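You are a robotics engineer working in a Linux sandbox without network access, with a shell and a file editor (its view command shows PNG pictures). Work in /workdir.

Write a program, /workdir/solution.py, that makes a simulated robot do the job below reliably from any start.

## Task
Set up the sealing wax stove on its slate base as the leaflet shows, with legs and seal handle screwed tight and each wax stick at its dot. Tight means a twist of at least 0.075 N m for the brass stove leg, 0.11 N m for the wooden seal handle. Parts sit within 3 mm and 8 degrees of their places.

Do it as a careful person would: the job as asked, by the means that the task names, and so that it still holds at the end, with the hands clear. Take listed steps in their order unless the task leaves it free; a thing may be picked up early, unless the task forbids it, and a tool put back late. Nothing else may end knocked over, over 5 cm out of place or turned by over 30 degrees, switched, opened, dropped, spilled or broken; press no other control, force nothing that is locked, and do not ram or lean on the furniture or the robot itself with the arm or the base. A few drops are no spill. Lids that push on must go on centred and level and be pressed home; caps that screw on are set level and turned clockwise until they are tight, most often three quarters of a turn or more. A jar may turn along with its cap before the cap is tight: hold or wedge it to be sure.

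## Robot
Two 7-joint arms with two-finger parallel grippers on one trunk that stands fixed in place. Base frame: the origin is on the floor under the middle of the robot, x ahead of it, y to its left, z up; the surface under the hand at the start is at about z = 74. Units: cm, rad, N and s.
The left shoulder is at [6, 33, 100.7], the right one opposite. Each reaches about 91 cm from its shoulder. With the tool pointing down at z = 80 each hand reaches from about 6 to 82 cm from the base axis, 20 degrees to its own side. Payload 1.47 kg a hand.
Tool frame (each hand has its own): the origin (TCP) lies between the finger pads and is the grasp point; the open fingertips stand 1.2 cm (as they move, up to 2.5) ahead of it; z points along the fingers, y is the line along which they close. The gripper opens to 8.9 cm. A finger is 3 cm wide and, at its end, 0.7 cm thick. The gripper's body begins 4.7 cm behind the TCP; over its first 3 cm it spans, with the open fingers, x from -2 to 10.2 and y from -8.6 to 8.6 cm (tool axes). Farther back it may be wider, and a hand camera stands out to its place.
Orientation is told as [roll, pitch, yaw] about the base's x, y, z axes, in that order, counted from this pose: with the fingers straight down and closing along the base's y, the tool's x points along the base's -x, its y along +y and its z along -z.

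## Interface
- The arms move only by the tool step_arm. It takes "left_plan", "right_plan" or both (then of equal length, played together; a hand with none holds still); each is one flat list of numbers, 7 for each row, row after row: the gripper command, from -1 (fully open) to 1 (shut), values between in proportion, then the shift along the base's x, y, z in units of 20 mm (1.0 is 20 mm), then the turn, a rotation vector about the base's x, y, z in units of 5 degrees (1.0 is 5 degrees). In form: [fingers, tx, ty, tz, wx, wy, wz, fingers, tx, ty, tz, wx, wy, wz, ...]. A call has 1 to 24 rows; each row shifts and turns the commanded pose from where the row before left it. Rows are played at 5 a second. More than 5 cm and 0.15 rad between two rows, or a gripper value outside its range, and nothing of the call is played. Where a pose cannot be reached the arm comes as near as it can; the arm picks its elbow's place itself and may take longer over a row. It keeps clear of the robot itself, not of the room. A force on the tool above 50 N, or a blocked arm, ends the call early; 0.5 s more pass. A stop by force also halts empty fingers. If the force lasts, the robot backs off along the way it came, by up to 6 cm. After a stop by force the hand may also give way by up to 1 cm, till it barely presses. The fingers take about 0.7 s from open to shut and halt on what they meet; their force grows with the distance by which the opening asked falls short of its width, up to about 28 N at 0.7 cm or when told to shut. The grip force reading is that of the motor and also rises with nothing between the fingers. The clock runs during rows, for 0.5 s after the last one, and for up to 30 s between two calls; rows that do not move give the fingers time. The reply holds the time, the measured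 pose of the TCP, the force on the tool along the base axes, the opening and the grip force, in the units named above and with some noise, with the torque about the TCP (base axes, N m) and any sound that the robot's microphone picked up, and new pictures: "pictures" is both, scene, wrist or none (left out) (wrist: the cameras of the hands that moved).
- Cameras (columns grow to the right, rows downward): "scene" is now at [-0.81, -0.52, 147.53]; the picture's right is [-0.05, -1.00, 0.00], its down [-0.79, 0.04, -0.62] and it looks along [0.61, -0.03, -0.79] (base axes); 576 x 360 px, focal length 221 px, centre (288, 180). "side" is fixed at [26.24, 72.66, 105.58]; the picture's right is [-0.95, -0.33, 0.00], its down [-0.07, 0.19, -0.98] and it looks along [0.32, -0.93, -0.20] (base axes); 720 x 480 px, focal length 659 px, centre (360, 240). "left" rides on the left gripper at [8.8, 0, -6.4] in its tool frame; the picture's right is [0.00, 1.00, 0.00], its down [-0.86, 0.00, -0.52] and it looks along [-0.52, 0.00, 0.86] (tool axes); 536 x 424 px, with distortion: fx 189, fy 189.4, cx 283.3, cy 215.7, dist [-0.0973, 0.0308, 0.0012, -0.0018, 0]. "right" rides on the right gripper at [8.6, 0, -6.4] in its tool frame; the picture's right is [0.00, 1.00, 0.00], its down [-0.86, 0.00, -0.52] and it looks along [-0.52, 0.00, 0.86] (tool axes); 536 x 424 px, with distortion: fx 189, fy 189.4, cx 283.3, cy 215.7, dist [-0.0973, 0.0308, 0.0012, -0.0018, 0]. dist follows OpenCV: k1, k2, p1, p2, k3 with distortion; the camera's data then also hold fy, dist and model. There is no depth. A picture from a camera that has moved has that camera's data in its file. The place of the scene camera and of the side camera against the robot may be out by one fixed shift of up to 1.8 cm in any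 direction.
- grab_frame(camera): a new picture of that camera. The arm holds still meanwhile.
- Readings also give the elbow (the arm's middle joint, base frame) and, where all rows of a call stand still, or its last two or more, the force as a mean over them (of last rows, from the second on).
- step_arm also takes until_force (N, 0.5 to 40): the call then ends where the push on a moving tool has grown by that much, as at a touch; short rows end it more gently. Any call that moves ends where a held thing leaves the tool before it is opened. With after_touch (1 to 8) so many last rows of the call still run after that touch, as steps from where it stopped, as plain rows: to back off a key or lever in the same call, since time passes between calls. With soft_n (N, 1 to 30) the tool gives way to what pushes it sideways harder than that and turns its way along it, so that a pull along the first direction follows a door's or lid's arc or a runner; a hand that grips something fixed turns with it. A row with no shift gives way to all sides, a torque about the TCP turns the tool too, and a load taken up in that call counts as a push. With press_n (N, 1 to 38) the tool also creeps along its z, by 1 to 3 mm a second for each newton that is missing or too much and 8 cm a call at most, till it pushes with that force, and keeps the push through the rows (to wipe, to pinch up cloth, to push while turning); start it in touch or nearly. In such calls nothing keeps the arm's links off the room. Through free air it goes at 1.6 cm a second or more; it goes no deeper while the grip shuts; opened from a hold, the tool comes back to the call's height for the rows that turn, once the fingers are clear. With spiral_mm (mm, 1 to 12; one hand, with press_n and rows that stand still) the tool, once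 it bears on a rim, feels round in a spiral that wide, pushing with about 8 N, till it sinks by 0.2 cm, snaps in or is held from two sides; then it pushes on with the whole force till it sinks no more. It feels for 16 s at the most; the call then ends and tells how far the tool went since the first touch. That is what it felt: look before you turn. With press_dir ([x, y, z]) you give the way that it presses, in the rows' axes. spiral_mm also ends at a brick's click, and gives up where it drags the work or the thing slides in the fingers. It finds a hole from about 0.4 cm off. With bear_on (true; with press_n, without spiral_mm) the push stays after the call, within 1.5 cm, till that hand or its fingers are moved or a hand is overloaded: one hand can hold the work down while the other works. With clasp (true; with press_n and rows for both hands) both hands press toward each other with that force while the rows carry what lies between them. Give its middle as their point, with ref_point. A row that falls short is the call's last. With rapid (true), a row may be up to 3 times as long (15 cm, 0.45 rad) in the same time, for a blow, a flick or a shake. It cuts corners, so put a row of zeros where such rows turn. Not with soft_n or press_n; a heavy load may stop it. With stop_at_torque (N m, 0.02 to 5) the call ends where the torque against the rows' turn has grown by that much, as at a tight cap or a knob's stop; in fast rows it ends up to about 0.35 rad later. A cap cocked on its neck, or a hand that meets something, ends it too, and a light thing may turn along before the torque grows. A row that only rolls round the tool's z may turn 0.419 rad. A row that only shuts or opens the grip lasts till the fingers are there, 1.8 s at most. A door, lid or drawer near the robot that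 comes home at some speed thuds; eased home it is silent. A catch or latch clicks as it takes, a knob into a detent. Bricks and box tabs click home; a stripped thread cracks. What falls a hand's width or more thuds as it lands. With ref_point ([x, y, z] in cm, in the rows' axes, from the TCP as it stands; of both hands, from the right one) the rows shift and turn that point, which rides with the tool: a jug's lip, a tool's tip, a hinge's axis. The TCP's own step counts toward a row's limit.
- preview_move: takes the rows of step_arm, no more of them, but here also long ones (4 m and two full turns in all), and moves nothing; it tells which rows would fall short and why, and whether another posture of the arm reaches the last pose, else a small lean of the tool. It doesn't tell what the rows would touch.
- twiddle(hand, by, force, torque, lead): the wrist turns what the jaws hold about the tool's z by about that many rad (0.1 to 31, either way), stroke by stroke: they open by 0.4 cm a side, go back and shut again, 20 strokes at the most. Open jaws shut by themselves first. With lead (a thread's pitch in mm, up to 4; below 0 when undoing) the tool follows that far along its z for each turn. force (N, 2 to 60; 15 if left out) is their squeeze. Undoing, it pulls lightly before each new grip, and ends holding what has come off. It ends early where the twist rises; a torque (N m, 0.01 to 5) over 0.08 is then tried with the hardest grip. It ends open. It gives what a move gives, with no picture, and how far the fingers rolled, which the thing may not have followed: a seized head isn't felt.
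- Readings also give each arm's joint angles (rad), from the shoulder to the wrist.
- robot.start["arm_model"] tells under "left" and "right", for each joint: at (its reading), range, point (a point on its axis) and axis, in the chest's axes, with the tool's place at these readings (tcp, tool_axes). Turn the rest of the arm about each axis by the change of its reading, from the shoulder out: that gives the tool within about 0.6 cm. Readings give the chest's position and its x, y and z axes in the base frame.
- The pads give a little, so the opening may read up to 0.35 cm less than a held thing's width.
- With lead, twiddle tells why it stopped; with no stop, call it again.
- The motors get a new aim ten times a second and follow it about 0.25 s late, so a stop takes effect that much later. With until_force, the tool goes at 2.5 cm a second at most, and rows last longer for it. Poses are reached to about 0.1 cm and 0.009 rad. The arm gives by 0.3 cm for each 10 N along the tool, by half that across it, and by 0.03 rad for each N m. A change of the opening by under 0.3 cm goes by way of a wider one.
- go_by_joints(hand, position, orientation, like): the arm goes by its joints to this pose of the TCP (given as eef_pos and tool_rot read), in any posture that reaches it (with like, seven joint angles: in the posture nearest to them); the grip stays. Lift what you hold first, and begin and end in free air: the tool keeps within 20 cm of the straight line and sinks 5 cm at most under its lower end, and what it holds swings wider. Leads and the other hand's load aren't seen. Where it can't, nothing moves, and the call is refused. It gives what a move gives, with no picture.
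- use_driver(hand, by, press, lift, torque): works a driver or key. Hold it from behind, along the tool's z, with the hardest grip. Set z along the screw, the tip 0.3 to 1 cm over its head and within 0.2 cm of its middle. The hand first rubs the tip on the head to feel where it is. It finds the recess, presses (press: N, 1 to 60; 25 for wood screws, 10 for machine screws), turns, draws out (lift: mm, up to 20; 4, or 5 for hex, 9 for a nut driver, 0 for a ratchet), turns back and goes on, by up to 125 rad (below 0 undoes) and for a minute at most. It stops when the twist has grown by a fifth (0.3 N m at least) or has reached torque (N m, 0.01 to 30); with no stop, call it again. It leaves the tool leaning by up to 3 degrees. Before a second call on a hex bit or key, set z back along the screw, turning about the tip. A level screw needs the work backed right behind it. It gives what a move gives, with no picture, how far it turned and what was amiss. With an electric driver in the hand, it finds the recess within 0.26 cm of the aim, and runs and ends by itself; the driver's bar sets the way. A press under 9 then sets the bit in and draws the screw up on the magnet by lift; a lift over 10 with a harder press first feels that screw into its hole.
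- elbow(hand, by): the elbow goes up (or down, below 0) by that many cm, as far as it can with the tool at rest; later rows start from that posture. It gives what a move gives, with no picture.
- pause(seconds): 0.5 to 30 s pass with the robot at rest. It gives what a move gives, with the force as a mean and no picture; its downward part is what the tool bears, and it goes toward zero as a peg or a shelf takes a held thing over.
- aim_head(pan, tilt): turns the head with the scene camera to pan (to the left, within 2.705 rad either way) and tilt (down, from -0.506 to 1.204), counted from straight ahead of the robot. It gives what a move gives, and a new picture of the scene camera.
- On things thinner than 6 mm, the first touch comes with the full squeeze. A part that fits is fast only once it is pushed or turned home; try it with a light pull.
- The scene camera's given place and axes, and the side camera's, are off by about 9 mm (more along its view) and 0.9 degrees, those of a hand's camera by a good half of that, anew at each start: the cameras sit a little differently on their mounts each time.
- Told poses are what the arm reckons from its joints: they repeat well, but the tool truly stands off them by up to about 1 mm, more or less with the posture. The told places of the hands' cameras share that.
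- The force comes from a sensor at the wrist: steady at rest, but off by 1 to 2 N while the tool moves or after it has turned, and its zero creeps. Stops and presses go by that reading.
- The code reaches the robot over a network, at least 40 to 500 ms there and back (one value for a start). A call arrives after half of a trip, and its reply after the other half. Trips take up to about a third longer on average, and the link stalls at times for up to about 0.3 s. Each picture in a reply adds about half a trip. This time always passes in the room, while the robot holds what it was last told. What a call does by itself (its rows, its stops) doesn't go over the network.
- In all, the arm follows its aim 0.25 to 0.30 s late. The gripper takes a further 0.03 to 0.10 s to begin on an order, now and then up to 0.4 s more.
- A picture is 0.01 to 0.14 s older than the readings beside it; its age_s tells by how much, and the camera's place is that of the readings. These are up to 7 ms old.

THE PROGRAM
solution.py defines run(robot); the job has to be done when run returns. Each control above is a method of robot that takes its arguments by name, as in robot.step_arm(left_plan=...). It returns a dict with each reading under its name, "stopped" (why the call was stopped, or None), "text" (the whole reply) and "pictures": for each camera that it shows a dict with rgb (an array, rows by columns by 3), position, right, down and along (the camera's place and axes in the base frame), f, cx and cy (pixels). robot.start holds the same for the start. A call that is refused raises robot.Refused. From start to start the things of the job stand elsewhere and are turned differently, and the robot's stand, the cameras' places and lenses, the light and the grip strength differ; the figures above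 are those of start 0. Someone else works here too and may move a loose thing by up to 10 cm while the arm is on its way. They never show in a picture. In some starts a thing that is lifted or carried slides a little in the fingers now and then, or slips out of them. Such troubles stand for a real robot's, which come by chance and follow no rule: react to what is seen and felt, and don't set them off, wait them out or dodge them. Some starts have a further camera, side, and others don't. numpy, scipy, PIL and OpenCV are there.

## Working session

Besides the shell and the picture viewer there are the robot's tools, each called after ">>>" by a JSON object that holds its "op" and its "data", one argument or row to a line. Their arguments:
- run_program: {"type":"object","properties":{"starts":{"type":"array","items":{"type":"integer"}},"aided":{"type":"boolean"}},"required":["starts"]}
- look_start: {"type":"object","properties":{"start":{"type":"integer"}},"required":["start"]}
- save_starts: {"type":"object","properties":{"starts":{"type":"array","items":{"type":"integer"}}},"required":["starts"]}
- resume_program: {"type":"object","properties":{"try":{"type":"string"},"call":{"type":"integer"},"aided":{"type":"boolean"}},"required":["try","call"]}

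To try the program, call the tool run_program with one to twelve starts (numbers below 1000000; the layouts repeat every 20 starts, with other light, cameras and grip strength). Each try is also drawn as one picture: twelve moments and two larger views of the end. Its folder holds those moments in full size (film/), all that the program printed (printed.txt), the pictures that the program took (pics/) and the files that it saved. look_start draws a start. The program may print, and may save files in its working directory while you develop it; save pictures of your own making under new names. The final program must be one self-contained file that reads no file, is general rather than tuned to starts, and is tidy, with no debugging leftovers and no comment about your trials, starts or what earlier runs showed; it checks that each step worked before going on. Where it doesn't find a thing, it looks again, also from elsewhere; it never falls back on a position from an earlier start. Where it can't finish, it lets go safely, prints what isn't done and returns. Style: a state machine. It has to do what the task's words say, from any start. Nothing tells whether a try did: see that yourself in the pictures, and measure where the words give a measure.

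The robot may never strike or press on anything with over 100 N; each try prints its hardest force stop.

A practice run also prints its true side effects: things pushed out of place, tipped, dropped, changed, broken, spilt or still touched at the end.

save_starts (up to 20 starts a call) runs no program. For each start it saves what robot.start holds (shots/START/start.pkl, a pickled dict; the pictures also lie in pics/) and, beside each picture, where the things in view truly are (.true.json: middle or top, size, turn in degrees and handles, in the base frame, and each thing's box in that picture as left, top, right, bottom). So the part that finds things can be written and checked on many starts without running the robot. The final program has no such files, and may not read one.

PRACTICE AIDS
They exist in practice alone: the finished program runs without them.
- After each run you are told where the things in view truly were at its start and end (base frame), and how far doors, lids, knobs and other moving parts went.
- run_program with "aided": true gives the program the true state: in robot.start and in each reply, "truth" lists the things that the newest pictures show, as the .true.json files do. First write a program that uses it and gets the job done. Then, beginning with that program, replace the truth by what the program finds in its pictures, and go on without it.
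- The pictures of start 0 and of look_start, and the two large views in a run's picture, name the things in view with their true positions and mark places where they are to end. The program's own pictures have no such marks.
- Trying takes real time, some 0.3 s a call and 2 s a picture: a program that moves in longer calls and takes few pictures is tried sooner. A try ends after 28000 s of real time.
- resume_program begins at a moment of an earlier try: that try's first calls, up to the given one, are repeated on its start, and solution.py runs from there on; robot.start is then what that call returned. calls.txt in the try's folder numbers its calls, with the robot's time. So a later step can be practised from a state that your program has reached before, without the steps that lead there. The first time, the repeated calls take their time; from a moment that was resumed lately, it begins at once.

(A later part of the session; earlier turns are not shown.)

```bash
cd /workdir && cat src/15*.py src/27*.py src/30*.py
```

```text
# ---------------------------------------------------------------- colours

BOARD_COLOUR, SLATE_COLOUR = (200, 160, 110), (104, 99, 95)
PALETTE = {
    "wood": [(205, 166, 116), (160, 125, 82), (115, 88, 56)],
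    "grey": [(178, 173, 153), (140, 136, 118), (105, 100, 96), (72, 68, 65)],
    "black": [(30, 28, 26), (10, 10, 10)],
    "white": [(243, 224, 195), (215, 200, 182)],
    "brass": [(150, 103, 34), (205, 157, 66), (250, 215, 90), (252, 232, 160), (110, 68, 10), (100, 70, 28),
              (62, 45, 20)],
    "copper": [(163, 91, 51), (205, 124, 75), (245, 160, 100), (110, 56, 26)],
    "rosewood": [(109, 63, 49), (122, 80, 66), (92, 53, 36), (65, 37, 24)],
    "red": [(115, 39, 26), (163, 49, 40), (200, 76, 72)],
    "green": [(55, 90, 46), (76, 134, 74), (100, 165, 100)],
}
STUFFS = list(PALETTE)


def tint(rgb):
    """Colours in a space where a step of one is about the spread of one stuff's looks."""
    red, green, blue = np.moveaxis(np.asarray(rgb, np.float32) + 6, -1, 0)
    return np.stack([(red - green) / (red + green) / 0.035, (green - blue) / (green + blue) / 0.05,
                     np.log(red + green + blue) / 0.22], -1)


def likelihoods(rgb, over_slate):
    """For each pixel, how likely each stuff is; a colour between those of two parts counts for both."""
    tints, wood, brass = tint(rgb), STUFFS.index("wood"), STUFFS.index("brass")
    layers = np.array([np.max([(1 + ((tints - sample) ** 2).sum(-1) / 6) ** -5 for sample in tint(samples)], axis=0)
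                       for samples in PALETTE.values()])
    layers[brass] += layers[wood] * over_slate  # brass that mirrors the slate has the colour of wood
    layers[wood] *= 1 - over_slate
    rivals = np.ones((len(STUFFS),) * 2, np.float32)
    rivals[brass:, brass:] = 0.25
    np.fill_diagonal(rivals, 1)
    return layers / np.tensordot(rivals, layers, 1)


# ---------------------------------------------------------------- the parts and their places

@dataclass(eq=False)
class Grip:
    width: float         # between the fingers
    pinches: list        # where the pads may meet the part, in the tool's axes
    depths: tuple        # how far past that point the fingertips may reach


@dataclass(eq=False)
class Kind:
    name: str
    shape: Shape
    stuff: str           # the colour that it is searched by
    rests: list          # the ways in which it may stand or lie
    turns: list          # the turns that leave it as it is
    grips: list          # the first is for seating it, the others only for getting it out of a corner
    entry: float         # how far above its seat it begins to go in
    proud: float = 0.0   # how far above its seat it may be when it is let go
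    torque: float = 0.0  # what counts as tight, in N m
    lead: float = 0.0    # of its thread, in mm


@dataclass(eq=False)
class Part:
    kind: Kind
    seat: np.ndarray         # its place, in the slate's frame
    pose: np.ndarray = None  # where it was last seen
    lost: bool = True
    done: bool = False
    turned: float = 0.0      # how far it has been screwed on
    backed_off: bool = False
    tries: int = 0

    @property
    def middle(self):
        return apply(self.pose, self.kind.shape.middle)


def spun(count, pose=np.eye(4), span=360):
    return [yaw(angle * span / 360) @ pose for angle in circle(count)]


def pinched_at(height, count):
    return spun(count, shift(z=height) @ TOOL_DOWN)


def end_to_end(length):
    return Grip(length, spun(24, shift(z=length / 2) @ roll(PI / 2)), (0.5, 0.3))


TEA_LIGHT_KIND = Kind(
    "tea light", TEA_LIGHT, "white", spun(1) + spun(12, pitch(PI / 2)), spun(24),
    [Grip(3.8, pinched_at(1.1, 24), (0.45, 0.3))], entry=0.5)
LEG_KIND = Kind(
    "stove leg", LEG, "brass", spun(1) + spun(24, pitch(PI / 2)), spun(24),
    [Grip(1.44, pinched_at(4.05, 24), (1.1, 0.5, 0.3)), end_to_end(5.8)], entry=1.0, proud=0.3, torque=0.075, lead=1.0)
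TRIVET_KIND = Kind(
    "trivet", TRIVET, "copper", spun(8, span=120) + spun(8, roll(PI), 120), spun(3),
    [Grip(4.2, pinched_at(1.0, 36), (0.7, 0.5, 0.3))], entry=0.8)
SPOON_KIND = Kind(
    "melting spoon", SPOON, "rosewood", spun(30, pitch(-5 * DEG)) + spun(30, roll(PI)), spun(1),
    [Grip(1.0, [shift(x, 0, 1.17) @ roll(angle) @ pinch for x in (-5, -6, -7.5) for angle in circle(24)
                for pinch in pinched_at(0, 2)], (0.6, 0.45, 0.3)),
     Grip(3.68, pinched_at(1.17, 24), (0.7, 0.4))], entry=1.1)
SEAL_KIND = Kind(
    "seal", SEAL, "brass", spun(4, span=90) + spun(12, pitch(PI / 2)) + spun(12, pitch(125 * DEG)), spun(4),
    [Grip(2.4, pinched_at(1.15, 4), (0.45, 0.3)), Grip(0.72, pinched_at(2.3, 12), (0.4,))], entry=0.8, proud=0.2)
HANDLE_KIND = Kind(
    "seal handle", HANDLE, "rosewood", spun(1) + spun(24, pitch(85 * DEG)), spun(24),
    [Grip(2.44, pinched_at(5.5, 24), (1.2, 0.75, 0.5)), end_to_end(6.7)], entry=0.8, proud=0.36, torque=0.11, lead=1.25)
STICK_KINDS = {colour: Kind(
    f"{colour} wax stick", shape, colour, spun(3, span=90) + spun(12, pitch(PI / 2), 180), spun(4),
    [Grip(1.1, pinched_at(5.6, 4), (1.2, 0.45, 0.25)), end_to_end(7.5)], entry=1.4)
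    for colour, shape in (("red", RED_STICK), ("green", GREEN_STICK))}


def leaflet_steps(dot_colours):
    return [Part(TEA_LIGHT_KIND, STOVE @ shift(z=-0.5)),
            *[Part(LEG_KIND, stud) for stud in STUDS],
            Part(TRIVET_KIND, STOVE @ shift(z=5.0) @ yaw(30 * DEG)),
            Part(SPOON_KIND, STOVE @ shift(z=5.1) @ yaw(-PI / 2)),
            Part(SEAL_KIND, POCKET @ shift(z=-0.8)),
            Part(HANDLE_KIND, POCKET @ shift(z=1.0)),
            *[Part(STICK_KINDS[colour], socket @ shift(z=-1.4)) for colour, socket in zip(dot_colours, SOCKETS)]]


# ---------------------------------------------------------------- seeing

def camera_pose(picture):
    axes = np.array([picture["right"], picture["down"], picture["along"]], float).T
    return frame(picture["position"], Rotation.from_matrix(axes).as_rotvec())


def sample(image, pixels):
    return cv2.remap(image, pixels.astype(np.float32), None, cv2.INTER_LINEAR, borderMode=cv2.BORDER_CONSTANT)


class View:
    """A picture with its camera."""

    def __init__(self, picture, mount=np.eye(4), offset=(0, 0, 0)):
        self.rgb = picture["rgb"].astype(np.float32)
        self.told = nudged(camera_pose(picture), offset)
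        self.pose = self.told @ mount
        self.focal = np.array([picture["f"], picture.get("fy", picture["f"])])
        self.centre = np.array([picture["cx"], picture["cy"]])
        self.distortion = picture.get("dist", np.zeros(5))
        self.free = np.pad(np.ones(np.subtract(self.rgb.shape[:2], 8), np.float32), 4)
        self.nearness = np.zeros_like(self.free)
        self.stuff = None

    @property
    def eye(self):
        return self.pose[:3, 3]

    def project(self, points):
        local = (np.asarray(points) - self.eye) @ self.pose[:3, :3]
        x, y = np.clip(np.moveaxis(local[..., :2], -1, 0) / np.maximum(local[..., 2], 0.01), -3, 3)
        k1, k2, p1, p2, k3 = self.distortion
        r = x * x + y * y
        gain = 1 + r * (k1 + r * (k2 + r * k3))
        bent = [x * gain + 2 * p1 * x * y + p2 * (r + 2 * x * x), y * gain + 2 * p2 * x * y + p1 * (r + 2 * y * y)]
        return np.stack(bent, -1) * self.focal + self.centre

    def cover(self, points):
        """A mask of what lies behind a convex body."""
        hull = cv2.convexHull(self.project(points).round().astype(np.int32))
        return cv2.fillConvexPoly(np.zeros_like(self.free), hull, 1)

    def hide(self, points):
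        self.free *= 1 - self.cover(points)

    def screen(self, cloud, target):
        """Notes how near the surfaces are that could cover a thing at the target."""
        columns, rows = self.project(cloud).round().astype(int).T
        inside = (rows >= 0) & (rows < self.free.shape[0]) & (columns >= 0) & (columns < self.free.shape[1])
        nearness = np.zeros_like(self.free)
        np.maximum.at(nearness, (rows[inside], columns[inside]), 1 / norm(cloud[inside] - self.eye, axis=1))
        self.nearness = cv2.dilate(nearness, np.ones((int(0.2 * self.focal[0] / norm(target - self.eye)) * 2 + 3,) * 2))

    def shows(self, points):
        points = np.reshape(points, (1, -1, 3))
        pixels = self.project(points).round()
        covered = sample(self.nearness, pixels) * (norm(points - self.eye, axis=2) - 0.6) > 1
        return ((sample(self.free, pixels) == 1) & ~covered)[0]

    def classify(self, board, slate):
        """Evens out light and colour cast by the board and the slate, and tells the stuffs apart."""
        spots = apply(board, grid(np.linspace(-12, 12, 25), np.linspace(-30, 30, 61), [0])[:, :, 0])
        on_slate = within(spots, slate, SLATE_SIZE)[..., None]
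        pixels = self.project(spots + on_slate * UP * SLATE_SIZE[2])
        gains = np.where(on_slate, SLATE_COLOUR, BOARD_COLOUR) / np.maximum(sample(self.rgb, pixels), 10)
        gains = gains[sample(self.free, pixels) == 1]
        if len(gains) > 30:
            self.rgb *= np.median(gains, axis=0)
        over_slate = cv2.erode(self.cover(apply(slate, SLATE.cloud[SLATE.cloud[:, 2] == 0])), np.ones((7, 7)))
        self.stuff = likelihoods(cv2.GaussianBlur(self.rgb, (0, 0), 0.6), over_slate) * self.free


class Silhouette:
    """A shape as a view would show it: which stuff each pixel has, and points on its outline."""
    FINE, BORDER = 3, 6

    def __init__(self, shape, pose, view):
        self.shape, self.pose, self.view = shape, pose, view
        toward = apply(inv(pose), view.eye) - shape.centres
        self.facing = (toward * shape.normals).sum(1) > 0
        order = np.flatnonzero(self.facing)[np.argsort(-norm(toward[self.facing], axis=1))]
        pixels = np.clip(view.project(apply(pose, shape.faces)), -20, np.add(view.free.shape[::-1], 20))
        self.corner = np.floor(pixels.min((0, 1))) - self.BORDER
        self.size = (np.ceil(pixels.max((0, 1))) + self.BORDER - self.corner).astype(int)
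        self.labels = np.zeros(self.size[::-1] * self.FINE, np.uint8)
        for quad, stuff in zip((self.fine(pixels[order]) * 16).round().astype(np.int32), shape.stuff[order].tolist()):
            cv2.fillConvexPoly(self.labels, quad, stuff + 1, shift=4)

    def fine(self, pixels):
        return (pixels - self.corner) * self.FINE + self.FINE // 2

    def outline(self):
        shape, view = self.shape, self.view
        facing = np.append(self.facing, False)[shape.neighbours]
        rim = facing[:, 0] != facing[:, 1]
        faces = shape.neighbours[rim][facing[rim]]
        ends = apply(self.pose, shape.edges[rim])
        lengths = np.minimum(norm(np.diff(view.project(ends), axis=1)[:, 0], axis=1), 300)
        marks = np.arange(0.7, lengths.sum(), 1.5)
        edge = np.searchsorted(np.cumsum(lengths), marks)
        along = ends[edge, 1] - ends[edge, 0]
        points = ends[edge, 1] - along * ((np.cumsum(lengths)[edge] - marks) / lengths[edge])[:, None]
        outline = Outline(view, points, along, points - apply(self.pose, shape.centres[faces[edge]]),
                          shape.stuff[faces[edge]])
        beyond = self.fine(outline.pixels + outline.normals * 0.8).round().astype(int)
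        beyond = np.clip(beyond, 0, self.size * self.FINE - 1)
        return outline.only(self.labels[beyond[:, 1], beyond[:, 0]] == 0)

    def agreement(self, margin=0):
        """From 0 to 1, how well the colours agree in and around the shape, for each shift within the margin."""
        labels = self.labels[self.FINE // 2::self.FINE, self.FINE // 2::self.FINE]
        pixels = grid(*[np.arange(-margin, n + margin) for n in self.size]).transpose(1, 0, 2) + self.corner
        score = np.zeros((2 * margin + 1,) * 2, np.float32)
        for label in np.unique(labels[labels > 0]):
            inside = (labels == label).astype(np.float32)
            around = cv2.dilate(inside, np.ones((9, 9))) * (cv2.dilate(labels, np.ones((3, 3))) == 0)
            weights = (inside - around * inside.sum() / max(around.sum(), 1)) / (labels > 0).sum()
            score += cv2.matchTemplate(sample(self.view.stuff[label - 1], pixels), weights.astype(np.float32),
                                       cv2.TM_CCORR)
        return score


class Outline:
    """Points on a thing's edges, each with the way out of the thing and the stuff on its inner side."""

    def __init__(self, view, points, along, outward, stuff):
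        across = np.cross(along, points - view.eye)
        across *= (np.sign((across * outward).sum(1)) / (norm(across, axis=1) + 1e-12))[:, None]
        pixels = view.project(points)
        normals = (view.project(points + 1e-3 * along) - pixels)[:, ::-1] * (1, -1)
        normals /= norm(normals, axis=1, keepdims=True) + 1e-12
        scale = ((view.project(points + 0.01 * across) - pixels) * normals).sum(1, keepdims=True) / 0.01
        self.view, self.points, self.pixels, self.stuff = view, points, pixels, stuff
        self.normals, self.slopes = normals * np.sign(scale), across * abs(scale)
        if len(points):
            self.only(view.shows(points))

    def only(self, keep):
        for name in ("points", "pixels", "stuff", "normals", "slopes"):
            setattr(self, name, getattr(self, name)[keep])
        return self

    def misses(self, reach):
        """For each point, how many pixels farther out the picture has the edge, and how clear that edge is."""
        if not len(self.points):
            return np.zeros(0), np.zeros(0)
        steps = np.arange(-reach - 3, reach + 3.1, 0.5)
        lines = self.pixels[:, None] + steps[None, :, None] * self.normals[:, None]
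        match = np.zeros(lines.shape[:2])
        for stuff in np.unique(self.stuff):
            match[self.stuff == stuff] = sample(self.view.stuff[stuff], lines[self.stuff == stuff])
        drop = np.clip(-gaussian_filter1d(match, 3, axis=1, order=1, mode="nearest") * 9, 0, 1)
        change = gaussian_filter1d(sample(self.view.rgb, lines), 1.3, axis=1, order=1, mode="nearest")
        edge = norm(change - 0.6 * change.mean(2, keepdims=True), axis=2)
        before, here, after = edge[:, 5:-7], edge[:, 6:-6], edge[:, 7:-5]
        clear = (drop[:, 6:-6] + 0.1) * here / (here + 1.5) * ((here >= before) & (here > after))
        offsets = steps[6:-6] + 0.25 * (after - before) / np.maximum(2 * here - before - after, 1e-6)
        best = np.arange(len(edge)), (clear * np.exp(-(steps[6:-6] / reach) ** 2)).argmax(1)
        return np.clip(offsets[best], -reach, reach), clear[best]

    def equations(self, reach, about):
        """Weighted equations for the shift, and the turn about a point, that bring the outline onto the edges."""
        misses, clear = self.misses(reach)
        weights = clear / np.sqrt(1 + (misses / (0.25 * reach)) ** 2)
        return np.c_[self.slopes, np.cross(self.points - about, self.slopes)] * weights[:, None], misses * weights


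def slab_outline(view, pose, size, stuff):
    """The edges of a slab's top that the view sees against what lies beyond."""
    points, outward = [], []
    for axis, sign in itertools.product((0, 1), (-1, 1)):
        for along in np.arange(0.5, size[1 - axis] - 0.4, size[0] / 25) - size[1 - axis] / 2:
            outward.append(np.eye(3)[axis] * sign)
            points.append(outward[-1] * size[axis] / 2 + np.eye(3)[1 - axis] * along)
    points, outward = apply(pose, points), np.array(outward) @ pose[:3, :3].T
    far = (((points - view.eye) * outward).sum(1) > 0) & (norm(points - view.eye, axis=1) < 45)
    return Outline(view, points[far], np.cross(outward[far], UP), outward[far], np.full(far.sum(), STUFFS.index(stuff)))


def slate_outlines(view, pose, marks):
    return [slab_outline(view, pose, SLATE_SIZE, "grey"), Silhouette(marks, pose, view).outline()]


def slate_marks(colours):
    """The sockets and dots on the slate's top."""
    return Shape(*[lathe([(0.6 * np.sqrt(2), 0), (0, 0)], "black", socket, 4) for socket in SOCKETS],
                 *[lathe([(0.45, 0), (0, 0)], colour, dot) for colour, dot in zip(colours, DOTS)])


def fit(shape, pose, views, ties=np.zeros(6), axes=np.eye(3), reaches=(7, 6, 4, 3, 2, 2)):
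    """Moves a shape till its outline lies on the edges in the views.

    The ties are weights that keep it from shifting along, and turning about, each of the axes.
    """
    start, trust = pose, np.diag(ties) @ np.kron(np.eye(2), axes.T)
    for reach in reaches:
        middle = apply(pose, shape.middle)
        rows = [Silhouette(shape, pose, view).outline().equations(reach, middle) for view in views]
        rows.append((np.diag([2, 2, 2, 4, 4, 4]), np.zeros(6)))
        rows.append((np.r_[0, 0, 0, pose[:3, 2] * 1000 * shape.turned][None], [0]))
        rows.append((trust, trust @ np.r_[apply(start, shape.middle) - middle, turn_between(pose, start)]))
        step = solve(rows)
        pose = nudged(pose, step[:3], step[3:], middle)
    return pose


def fit_slate(pose, views, marks):
    for reach in (8, 6, 4, 2, 2):
        rows = [outline.equations(reach, pose[:3, 3]) for view in views for outline in slate_outlines(view, pose, marks)]
        step = solve(rows + [(np.diag([30, 30, 1e5, 1e6, 1e6, 400]), np.zeros(6))])
        pose = nudged(pose, step[:3], step[3:])
    return pose, edge_share([outline for view in views for outline in slate_outlines(view, pose, marks)])


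def solve(rows):
    return np.linalg.lstsq(np.concatenate([a for a, _ in rows]), np.concatenate([b for _, b in rows]), rcond=None)[0]


def quality(shape, pose, views):
    """From 0 to 1, how much of the outline lies on clear edges of the right stuff."""
    return edge_share([Silhouette(shape, pose, view).outline() for view in views])


def colour_match(shape, pose, views):
    return best_shift(shape, pose, views, np.zeros((1, 1, 3)))[0]


def wrong_side_up(shape, pose, views):
    """The spoon has much the same outline either way up; its hollow is told by the shade on the far wall."""
    if shape is not SPOON:
        return False
    upright, wall, brim = pose if tilt(pose) < PI / 2 else pose @ SPOON_FLIP, 0, 0
    for view in views:
        eye = apply(inv(upright), view.eye)
        facing = upright @ yaw(np.arctan2(-eye[1], -eye[0]))
        rings = [apply(facing, [(radius * np.cos(a), radius * np.sin(a), z) for a in np.linspace(-arc, arc, 19)])
                 for radius, z, arc in ((1.17, 0.92, 0.7), (1.52, 1.25, PI))]
        if eye[2] > 0.35 * norm(eye) and all(view.shows(ring).mean() > 0.6 for ring in rings):
            greens = [np.median(sample(view.rgb, view.project(ring)[None])[0, :, 1]) for ring in rings]
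            wall, brim = wall + greens[0], brim + greens[1]
    return bool(brim) and (wall < 0.85 * brim) != (upright is pose)


def edge_share(outlines):
    misses, clear = np.concatenate([outline.misses(2.5) for outline in outlines], axis=1)
    return float((np.minimum(clear / 0.4, 1) * np.exp(-(misses / 1.2) ** 2)).sum() / max(len(misses), 25))


def find_slab(views, looks, pattern, size, guess, reach, turn):
    """The rough pose near a guess at which the looks of the views best follow a pattern, and a score."""
    spots, area = (grid(*[np.arange(-half, half + 0.1, 0.4) for half in size[:2] / 2 + more], [0])[:, :, 0]
                   for more in (3, 3 + reach))
    template, found = pattern(spots).astype(np.float32), []
    images = [looks(*np.moveaxis(view.rgb, -1, 0)) * view.free for view in views]
    for angle in np.arange(-turn, turn + DEG, 1.5 * DEG):
        plane = guess @ yaw(angle)
        pixels = [view.project(apply(plane, area)) for view in views]
        mosaic = sum(map(sample, images, pixels)) / (sum(map(sample, [view.free for view in views], pixels)) + 0.01)
        scores = cv2.matchTemplate(mosaic, template, cv2.TM_CCOEFF_NORMED)
        corner = area[np.unravel_index(scores.argmax(), scores.shape)]
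        found.append((float(scores.max()), plane @ frame(corner - spots[0, 0])))
    return max(found, key=lambda entry: entry[0])


def find_board(views, guess, reach, turn):
    """The board is warmer in colour than the table round it and the slate on it."""
    return find_slab(views, lambda red, green, blue: (red - blue) / (red + blue + 30) - 0.15,
                     lambda spots: within(spots, np.eye(4), BOARD_SIZE) & ~within(spots, SLATE_ON_BOARD, SLATE_SIZE),
                     BOARD_SIZE, guess, reach, turn)


def find_slate(views, guess, reach, turn):
    """The slate is a darker grey than all round it."""
    return find_slab(views, lambda red, green, blue: ((abs(green - 98) < 28) & (red < 1.3 * blue)) - np.float32(0.4),
                     lambda spots: within(spots, np.eye(4), SLATE_SIZE), SLATE_SIZE, guess, reach, turn)


def calibrate(views, board, slate, marks):
    """Fits a hand camera's mount together with the poses of the board and the slate."""
    mount = np.zeros(6)
    for reach in (20, 14, 14, 10, 8, 6, 4, 3, 2, 2, 2):
        rows = [(np.eye(13) * 0.5, np.zeros(13))]
        weights = np.array([2, 2, 2, 100, 100, 100])
        rows.append((np.eye(6, 13) * weights[:, None], -mount * weights))
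        if reach > 6:
            rows.append((1e4 * (np.eye(3, 13, 7) - np.eye(3, 13, 10)), np.zeros(3)))
        for view in views:
            view.pose = view.told @ frame(mount[:3], mount[3:])
            things = [(outline, slate, [7, 8, 6, 9], 1.0) for outline in slate_outlines(view, slate, marks)]
            things.append((slab_outline(view, board, BOARD_SIZE, "wood"), board, [10, 11, 6, 12], 0.5))
            for outline, pose, columns, weight in things:
                slopes, misses = outline.equations(reach, pose[:3, 3])
                about_eye = slopes[:, 3:] + np.cross(pose[:3, 3] - view.eye, slopes[:, :3])
                matrix = np.zeros((len(misses), 13))
                matrix[:, :6] = -np.c_[slopes[:, :3] @ view.pose[:3, :3], about_eye @ view.pose[:3, :3]]
                matrix[:, columns] = slopes[:, [0, 1, 2, 5]]
                rows.append((matrix * weight, misses * weight))
        step = solve(rows)
        mount += step[:6]
        slate = nudged(slate, step[[7, 8, 6]], UP * step[9])
        board = nudged(board, step[[10, 11, 6]], UP * step[12])
    for view in views:
        view.pose = view.told @ frame(mount[:3], mount[3:])
    return frame(mount[:3], mount[3:]), board, slate


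def candidates(kind, views, ground, allowed):
    """Rough poses of a part on a grid of ground points, the likeliest first."""
    shape, stuff = kind.shape, STUFFS.index(kind.stuff)
    patch = shape.faces[shape.stuff == stuff].reshape(-1, 3).mean(0)
    rests = [shift(*-apply(rest, patch)[:2], -apply(rest, shape.corners)[:, 2].min()) @ rest for rest in kind.rests]
    heat = np.zeros(allowed.shape, np.float32)
    for height in {round(apply(rest, patch)[2], 1) for rest in rests}:
        pixels = [view.project(ground + UP * height) for view in views]
        colour = (sum(sample(view.stuff[stuff], at) for view, at in zip(views, pixels))
                  / (sum(sample(view.free, at) for view, at in zip(views, pixels)) + 0.3))
        heat = np.maximum(heat, (cv2.GaussianBlur(colour, (0, 0), 3) - cv2.GaussianBlur(colour, (0, 0), 12)) * allowed)
    found, faintest = [], max(0.02, 0.15 * heat.max())
    offsets = grid(np.arange(-2.4, 2.5, 0.12), np.arange(-2.4, 2.5, 0.12), [0])[:, :, 0]
    for _ in range(8):
        if heat.max() < faintest:
            break
        seed = ground[np.unravel_index(heat.argmax(), heat.shape)]
        heat[norm((ground - seed)[..., :2], axis=-1) < 2.5] = 0
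        for _, alike in itertools.groupby(rests, key=lambda rest: round(tilt(rest), 2)):
            scored = sorted((best_shift(shape, frame(seed) @ rest, views, offsets) for rest in alike),
                            key=lambda entry: -entry[0])
            reversed_ = [entry for entry in scored if norm(turn_between(entry[1], scored[0][1])) > 130 * DEG]
            for score, pose in scored[:1] + reversed_[:1]:
                if not any(norm(pose[:3, 3] - other[:3, 3]) < 0.5 and norm(turn_between(pose, other)) < 0.3
                           for _, other in found):
                    found.append((score * (1.25 if tilt(pose) < 0.2 else 1), pose))
    return sorted(found, key=lambda entry: -entry[0])


def best_shift(shape, pose, views, offsets):
    middle = apply(pose, shape.middle)
    total, count = np.zeros(offsets.shape[:2]), 0.3
    for view in views:
        pixel = view.project(middle)
        if sample(view.free, pixel[None, None])[0, 0] == 1:
            moves = view.project(middle + offsets) - pixel
            margin = int(min(abs(moves).max(), 60)) + 1
            total += sample(Silhouette(shape, pose, view).agreement(margin), moves + margin)
            count += 1
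    return total.max() / count, nudged(pose, offsets[np.unravel_index(total.argmax(), total.shape)])
```

```bash
cd /workdir && cat src/70*.py src/40*.py replay.py; cat src/25*.py
```

```text
# ---------------------------------------------------------------- choosing a grasp

Plan = namedtuple("Plan", "cost arm grasp width opening goal")  # the grasp is the tool's pose in the part's frame
LEANS = np.r_[np.arange(-180, 180, 15), -22, -8, 8, 22] * DEG
SIDESTEPS = (0, -0.5, 0.5, -0.75, 0.75, -1.0, 1.0, -1.2, 1.2)
LETTING_GO = 0.7
HIGHEST_COST = 8.0


def grasps(grip, screwed):
    """All grasps of one kind with their costs: deep, central and square ones are cheap."""
    options = np.array(list(itertools.product(LEANS, SIDESTEPS, grip.depths)))
    offsets = np.array([pitch(lean) @ shift(side, 0, depth - fingertip(grip.width)) for lean, side, depth in options])
    lean, side, depth = abs(options.T)
    costs = 0.5 * side ** 2 + 1.5 * (1 - depth / depth.max()) + 0.5 * lean + screwed * (lean + side > 0)
    pinches = np.array(grip.pinches)
    off_centre = 0.4 * (norm(pinches[:, :2, 3], axis=1) - norm(pinches[0, :2, 3]))
    return (pinches[:, None] @ offsets).reshape(-1, 4, 4), (off_centre[:, None] + costs).ravel()


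def strain(arm, tools):
    """The cost of tool poses for an arm; infinite where it could not rise from them."""
    raised = tools.copy()
    raised[..., 2, 3] += 6
    slack, twist = arm.chain.slack(raised), abs(arm.chain.twist(tools))
    slant = np.arccos(np.clip(-tools[..., 2, 2], -1, 1))
    costs = 0.2 * np.maximum(0, 3 - slack) + np.maximum(0, twist - 2.4) + 1.5 * slant ** 2
    return np.where((slack > 0.8) & (twist < 2.85) & (slant < 66 * DEG), costs, np.inf)


class Room:
    """Judges the room that the hand has near a place while its fingers go from one opening to another."""

    def __init__(self, scene, part, place, width, opening):
        self.scene = scene
        self.rims, things = (cloud[norm(cloud - place, axis=1) < reach]
                             for cloud, reach in ((scene.rims(), 12), (scene.obstacles(part), 26)))
        self.cloud = np.concatenate([things, self.rims - 0.45 * UP])
        self.boxes = np.concatenate([gripper_boxes(width)[:2], gripper_boxes(opening)])
        self.corners = box_corners(self.boxes)
        self.margins = np.where(self.corners[:, 2] > 0, 0.09, 0.6)

    def cost(self, tool, least=0.08):
        corners = apply(tool, self.corners)
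        if ((corners[:, 2] - self.scene.ground(corners) < self.margins).any()
                or clearance(tool, self.boxes[:6], self.rims) < least):
            return np.inf
        gap = clearance(tool, self.boxes[:6], self.cloud)
        if gap > least:
            gap = min(gap, clearance(tool, self.boxes[6:], self.cloud))
        return 5 * max(0, 0.6 - gap) if gap > least else np.inf


def plan_move(scene, part, grip, arms, goals):
    """The cheapest way to take a part from where it lies to one of the goal poses, or None.

    arms maps each arm to the cost of using it.
    """
    kind, goals = part.kind, np.array(goals)
    holds, hold_costs = grasps(grip, kind.torque > 0)
    openings = [(min(grip.width + extra, FULL_WIDTH), cost) for extra, cost in ((1.4, 0), (0.6, 0.6))]
    pick_rooms = [Room(scene, part, part.middle, grip.width, opening) for opening, _ in openings]
    goal_room = Room(scene, part, goals[0, :3, 3], grip.width, grip.width + LETTING_GO)
    nearly_shut = gripper_boxes(grip.width + 0.3)
    best = Plan(HIGHEST_COST, *[None] * 5)
    for arm, arm_cost in arms.items():
        picks = part.pose @ holds
        twists = arm.chain.twist(picks)
        costs = arm_cost + hold_costs + strain(arm, picks) + 0.04 * abs(twists - arm.chain.twist(arm.pose))
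        tips = box_corners(nearly_shut[:2]) @ picks[:, :3, :3].transpose(0, 2, 1) + picks[:, None, :3, 3]
        usable = np.flatnonzero(np.isfinite(costs) & (tips[..., 2] > scene.ground(tips)).all(1))
        puts = goals @ holds[usable, None]
        totals = costs[usable, None] + strain(arm, puts) + 0.12 * abs(arm.chain.twist(puts) - twists[usable, None])
        for row in np.argsort(totals.min(1)):
            grasp, pick = holds[usable[row]], picks[usable[row]]
            if totals[row].min() >= best.cost:
                break
            if clearance(grasp, nearly_shut[:2], kind.shape.cloud) < 0.1 or clearance(grasp, nearly_shut, kind.shape.corners) < 0.1:
                continue
            cramp, opening = min((room.cost(pick) + cost, width) for room, (width, cost) in zip(pick_rooms, openings))
            if totals[row].min() + cramp >= best.cost or arm.chain.posture(pick) is None:
                continue
            for column in np.argsort(totals[row]):
                if totals[row, column] + cramp >= best.cost:
                    break
                cost = totals[row, column] + cramp + goal_room.cost(puts[row, column])
                if cost < best.cost and arm.chain.posture(puts[row, column]) is not None:
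                    best = Plan(cost, arm, grasp, grip.width, opening, goals[column])
    return best if best.arm else None


def standing_on(spot, shape, attitude):
    """The pose in which a shape, turned as given, touches the ground with its middle over a spot."""
    turned = frame(-attitude[:3, 3]) @ attitude
    return frame(spot - np.r_[apply(turned, shape.middle)[:2], apply(turned, shape.corners)[:, 2].min()]) @ turned


def plan_aside(scene, part, arms):
    """A move to a free spot from which the part is easier to take: upright if possible, else on the way there."""
    stages = [spun(24)]
    if tilt(part.pose) > 110 * DEG:
        for angle in (125 * DEG, 90 * DEG):
            tipped = [nudged(part.pose, turn=turn[:3, 0] * angle) for turn in spun(24)]
            stages.append([pose for pose in tipped if tilt(pose) < 100 * DEG])
    stages.append(sorted(spun(24, part.pose), key=lambda pose: pose[0, 2])[:9])
    for attitudes, spot, grip in itertools.product(filter(len, stages), scene.free_spots(part), part.kind.grips):
        plan = plan_move(scene, part, grip, arms, [standing_on(spot, part.kind.shape, each) for each in attitudes])
        if plan:
            return plan
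    return None


# ---------------------------------------------------------------- the gripper

FULL_WIDTH = 8.86
LENS = np.array([8.7, 0, -6.4])
GIVE = 0.03  # how far the arm yields along the tool, in cm per N


def fingertip(width):
    """How far the fingertips stand ahead of the TCP; they swing forward as they shut."""
    return np.sqrt(5.45 ** 2 - (width / 2 - 0.9) ** 2) - 2.9


def gripper_boxes(width):
    """The room that the hand takes up, as the lower and upper corners of boxes in the tool frame."""
    y, tip = width / 2, fingertip(width)
    finger = [(1.5, y, y + 0.7, tip - 4.1, tip), (0.9, y, y + 1.35, tip - 4.1, tip - 0.85),
              (1.5, y, y + 1.7, tip - 5.5, tip - 4), (1.3, y, y + 3.3, tip - 7.5, tip - 4.9),
              (0.7, y, y + 4.8, -10, tip - 6.3)]
    boxes = [[(-x, near, low), (x, far, high)] for x, a, b, low, high in finger for near, far in ((a, b), (-b, -a))]
    return np.array(boxes + [[(-2.7, -5.3, -8), (2.7, 5.3, -4.7)], [(-6.2, -5.3, -29), (4, 5.3, -8)],
                             [(6.8, -1.7, -10.5), (11, 1.7, -6.3)], [(3, -1, -13), (9, 1, -8.5)]])


def box_points(box, count=2):
    return grid(*np.linspace(box[0], box[1], count).T).reshape(-1, 3)


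def box_corners(boxes):
    return np.concatenate([box_points(box) for box in boxes])


def clearance(tool, boxes, cloud):
    """The gap between the hand and the nearest of the points, up to 3 cm."""
    local = (cloud - tool[:3, 3]) @ tool[:3, :3]
    local = local[((local > boxes[:, 0].min(0) - 3) & (local < boxes[:, 1].max(0) + 3)).all(1)].T
    return float(np.maximum(boxes[:, 0, :, None] - local, local - boxes[:, 1, :, None]).max(1).min(initial=3))


"""load(run): recalibrates from the run's own pictures; view(n) gives the View of call n"""
from dev import *
import rp,os
class Run:
    def __init__(s,run):
        s.C=C=rp.calls(run);s.start=C[0][2];s.Refused=Exception;s.arms={h:Arm(s,h) for h in('right','left')}
        f=f'/tmp/cal_{run}.pkl'
        if os.path.exists(f):
            b,sl,A=pickle.load(open(f,'rb'));s.sc=Scene(b);s.sc.slate=sl
            for h in A: s.arms[h].mount,s.arms[h].offset=A[h]
        else:
            i=[i for i,c in enumerate(C) if c[0]=='aim_head'][0];s.sc=sc=Scene(find_board([View(s.pic(i))],shift(52,0,75.1),30,30*DEG)[1])
            for h,a in s.arms.items():
                if not any(c[1].get('camera')==h for c in C[:60]): continue
                vs=[s.view(i) for i,c in enumerate(C[:60]) if c[0]=='grab_frame' and c[1]['camera']==h][:5]
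                b=find_board(vs,sc.board,8,6*DEG) if h=='right' else (0,sc.board);sl=find_slate(vs,b[1]@SLATE_ON_BOARD,12,42*DEG);[v.classify(b[1],sl[1]) for v in vs];s.rough=(b[0],b[1][:2,3],sl[0],sl[1][:2,3]) if h=='right' else s.rough
                a.mount,b,sl=calibrate(vs,b[1],sl[1],slate_marks([]));s.rough+=(fit_slate(sl,vs,slate_marks(['red','green']))[1],)
                if h=='right': sc.board,sc.slate=b,sl
                a.offset=sc.slate[:3,3]-sl[:3,3]
            pickle.dump((sc.board,sc.slate,{h:(a.mount,a.offset) for h,a in s.arms.items()}),open(f,'wb'))
        s.sc.marks=slate_marks(['red','green']);s.sc.parts=leaflet_steps(['red','green'])
    def pic(s,i):
        p=list(s.C[i][2]['pictures'].values())[0];return {**p,'rgb':np.array(Image.open(p['file']).convert('RGB'))}
    def arm(s,i):
        a=s.arms[s.C[i][1]['camera']];a.reply=[r for n,k,r in s.C[:i] if isinstance(r,dict) and 't' in r][-1];return a
    def view(s,i,held=False):
        a=s.arm(i);v=View(s.pic(i),a.mount,a.offset);B=gripper_boxes(a.width)[:11]
        if held: B[:6,0,0]=.5
        for b in B: v.hide(apply(a.pose,box_points(b,3)))
        v.classify(s.sc.board,s.sc.slate);return v
PAL=np.array([v[0] for v in PALETTE.values()],np.float32);PAL[4]=(255,255,0);PAL[5]=(255,128,0);PAL[6]=(128,0,128);PAL[7]=(255,0,0)
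def both(v,sh,p,size=250):
    a=draw(v,[(sh,p)],size);rgb=v.rgb;v.rgb=np.einsum('kij,kc->ijc',v.stuff,PAL)/np.maximum(v.stuff.sum(0),1e-6)[...,None];b=draw(v,[(sh,p)],size);v.rgb=rgb;return [a,b]
def grabs(R,a,b): return [i for i in range(a,b+1) if R.C[i][0]=='grab_frame']
# Each part has its origin in the middle of its foot, with z upward as it stands on the stove.
THIRDS = [yaw(angle) for angle in circle(3)]
TEA_LIGHT = Shape(rod(1.9, 0, 1.5, None), lathe([(1.88, 1.46), (0, 1.46)], "white", sides=32), turned=True)
LEG = Shape(lathe([(0, 0), (0.65, 0), (0.65, 3.15), (0.74, 3.15), (0.74, 4.95), (0.3, 4.95), (0.3, 5.65), (0.15, 5.8),
                   (0, 5.8)], "brass"), turned=True)
TRIVET = Shape(hoop(1.57, 2.1, 0, 1.2, "copper"),
               *[hoop(0.39, 0.74, 0, 0.42, "copper", third @ shift(3.4)) for third in THIRDS],
               *[block(1.0, 0.94, 0, 0.4, "copper", third @ shift(2.45)) for third in THIRDS])
SPOON = Shape(lathe([(0, 0), (0.9, 0), (1.3, 0.4), (1.3, 1.1), (1.84, 1.1), (1.84, 1.25), (0, 1.25)], "brass"),
              block(2.6, 0.57, 1.1, 1.25, "brass", shift(-2.95)),
              rod(0.5, 4.12, 9.55, "rosewood", shift(z=1.17) @ pitch(-PI / 2)))
SPOON_FLIP = shift(z=1.17) @ roll(PI) @ shift(z=-1.17)
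SEAL = Shape(block(2.34, 2.34, 0, 1.42, "brass"),
             lathe([(0, 1.4), (0.65, 1.4), (0.65, 1.8), (0.36, 1.8), (0.36, 2.6), (0, 2.6)], "brass"))
HANDLE = Shape(rod(0.76, 0, 1.2, "brass"),
               lathe([(0, 1.2), (0.78, 1.2), (0.66, 1.8), (0.6, 2.4), (0.65, 3.1), (0.87, 3.8), (1.12, 4.5),
                      (1.2, 5.2), (1.21, 5.8), (1.14, 6.35), (0.62, 6.65), (0, 6.7)], "rosewood"), turned=True)
RED_STICK = Shape(block(1.1, 1.1, 0, 7.5, "red"))
GREEN_STICK = Shape(block(1.1, 1.1, 0, 7.5, "green"))

# The slate and the board have their origins in the middle of their tops, with x away from the robot.
STOVE = shift(0, 2.8)
STUDS = [STOVE @ yaw(angle * DEG) @ shift(3.4) for angle in (30, 270, 150)]
POCKET = shift(0, -5.8)
SOCKETS = [shift(3, -11.2), shift(-3, -11.2)]
DOTS = [shift(3, -9.65), shift(-3, -9.65)]
FORK = shift(0, 11.2)
SLATE_SIZE, BOARD_SIZE = np.array([11, 25.6, 2]), np.array([25, 62, 1.1])
SLATE_ON_BOARD = shift(5.5, 0, SLATE_SIZE[2])
SLATE = Shape(block(*SLATE_SIZE[:2], -SLATE_SIZE[2], 0, None), spacing=0.4)
SLATE_FITTINGS = Shape(*[rod(0.3, 0, 1, None, stud) for stud in STUDS],
                       rod(0.3, 0, 5.3, None, FORK), block(1.9, 0.8, 5.2, 6.6, None, FORK))
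HOLDERS = [shift(6, -18), shift(6, -25)]
BOARD = Shape(block(*BOARD_SIZE[:2], -BOARD_SIZE[2], 0, None), spacing=0.4)
BOARD_FITTINGS = Shape(hoop(1.4, 1.9, 0, 1.6, None, shift(-7.5, -4)), block(2, 0.6, 0, 1.2, None, shift(-7.5, 4.4)),
                       rod(0.35, 0, 0.8, None, shift(-6, -25)),
                       *[block(1.9, 1.9, 0, 1.5, None, holder) for holder in HOLDERS],
                       *[rod(0.28, 0, 0.8, None, shift(8.5, y)) for y in (17.5, 22.5, 27.5)])
LEAFLET = Shape(block(0.3, 42, 0, 29.3, None, shift(17.5, 0, -BOARD_SIZE[2]) @ pitch(24 * DEG)), spacing=0.7)
```

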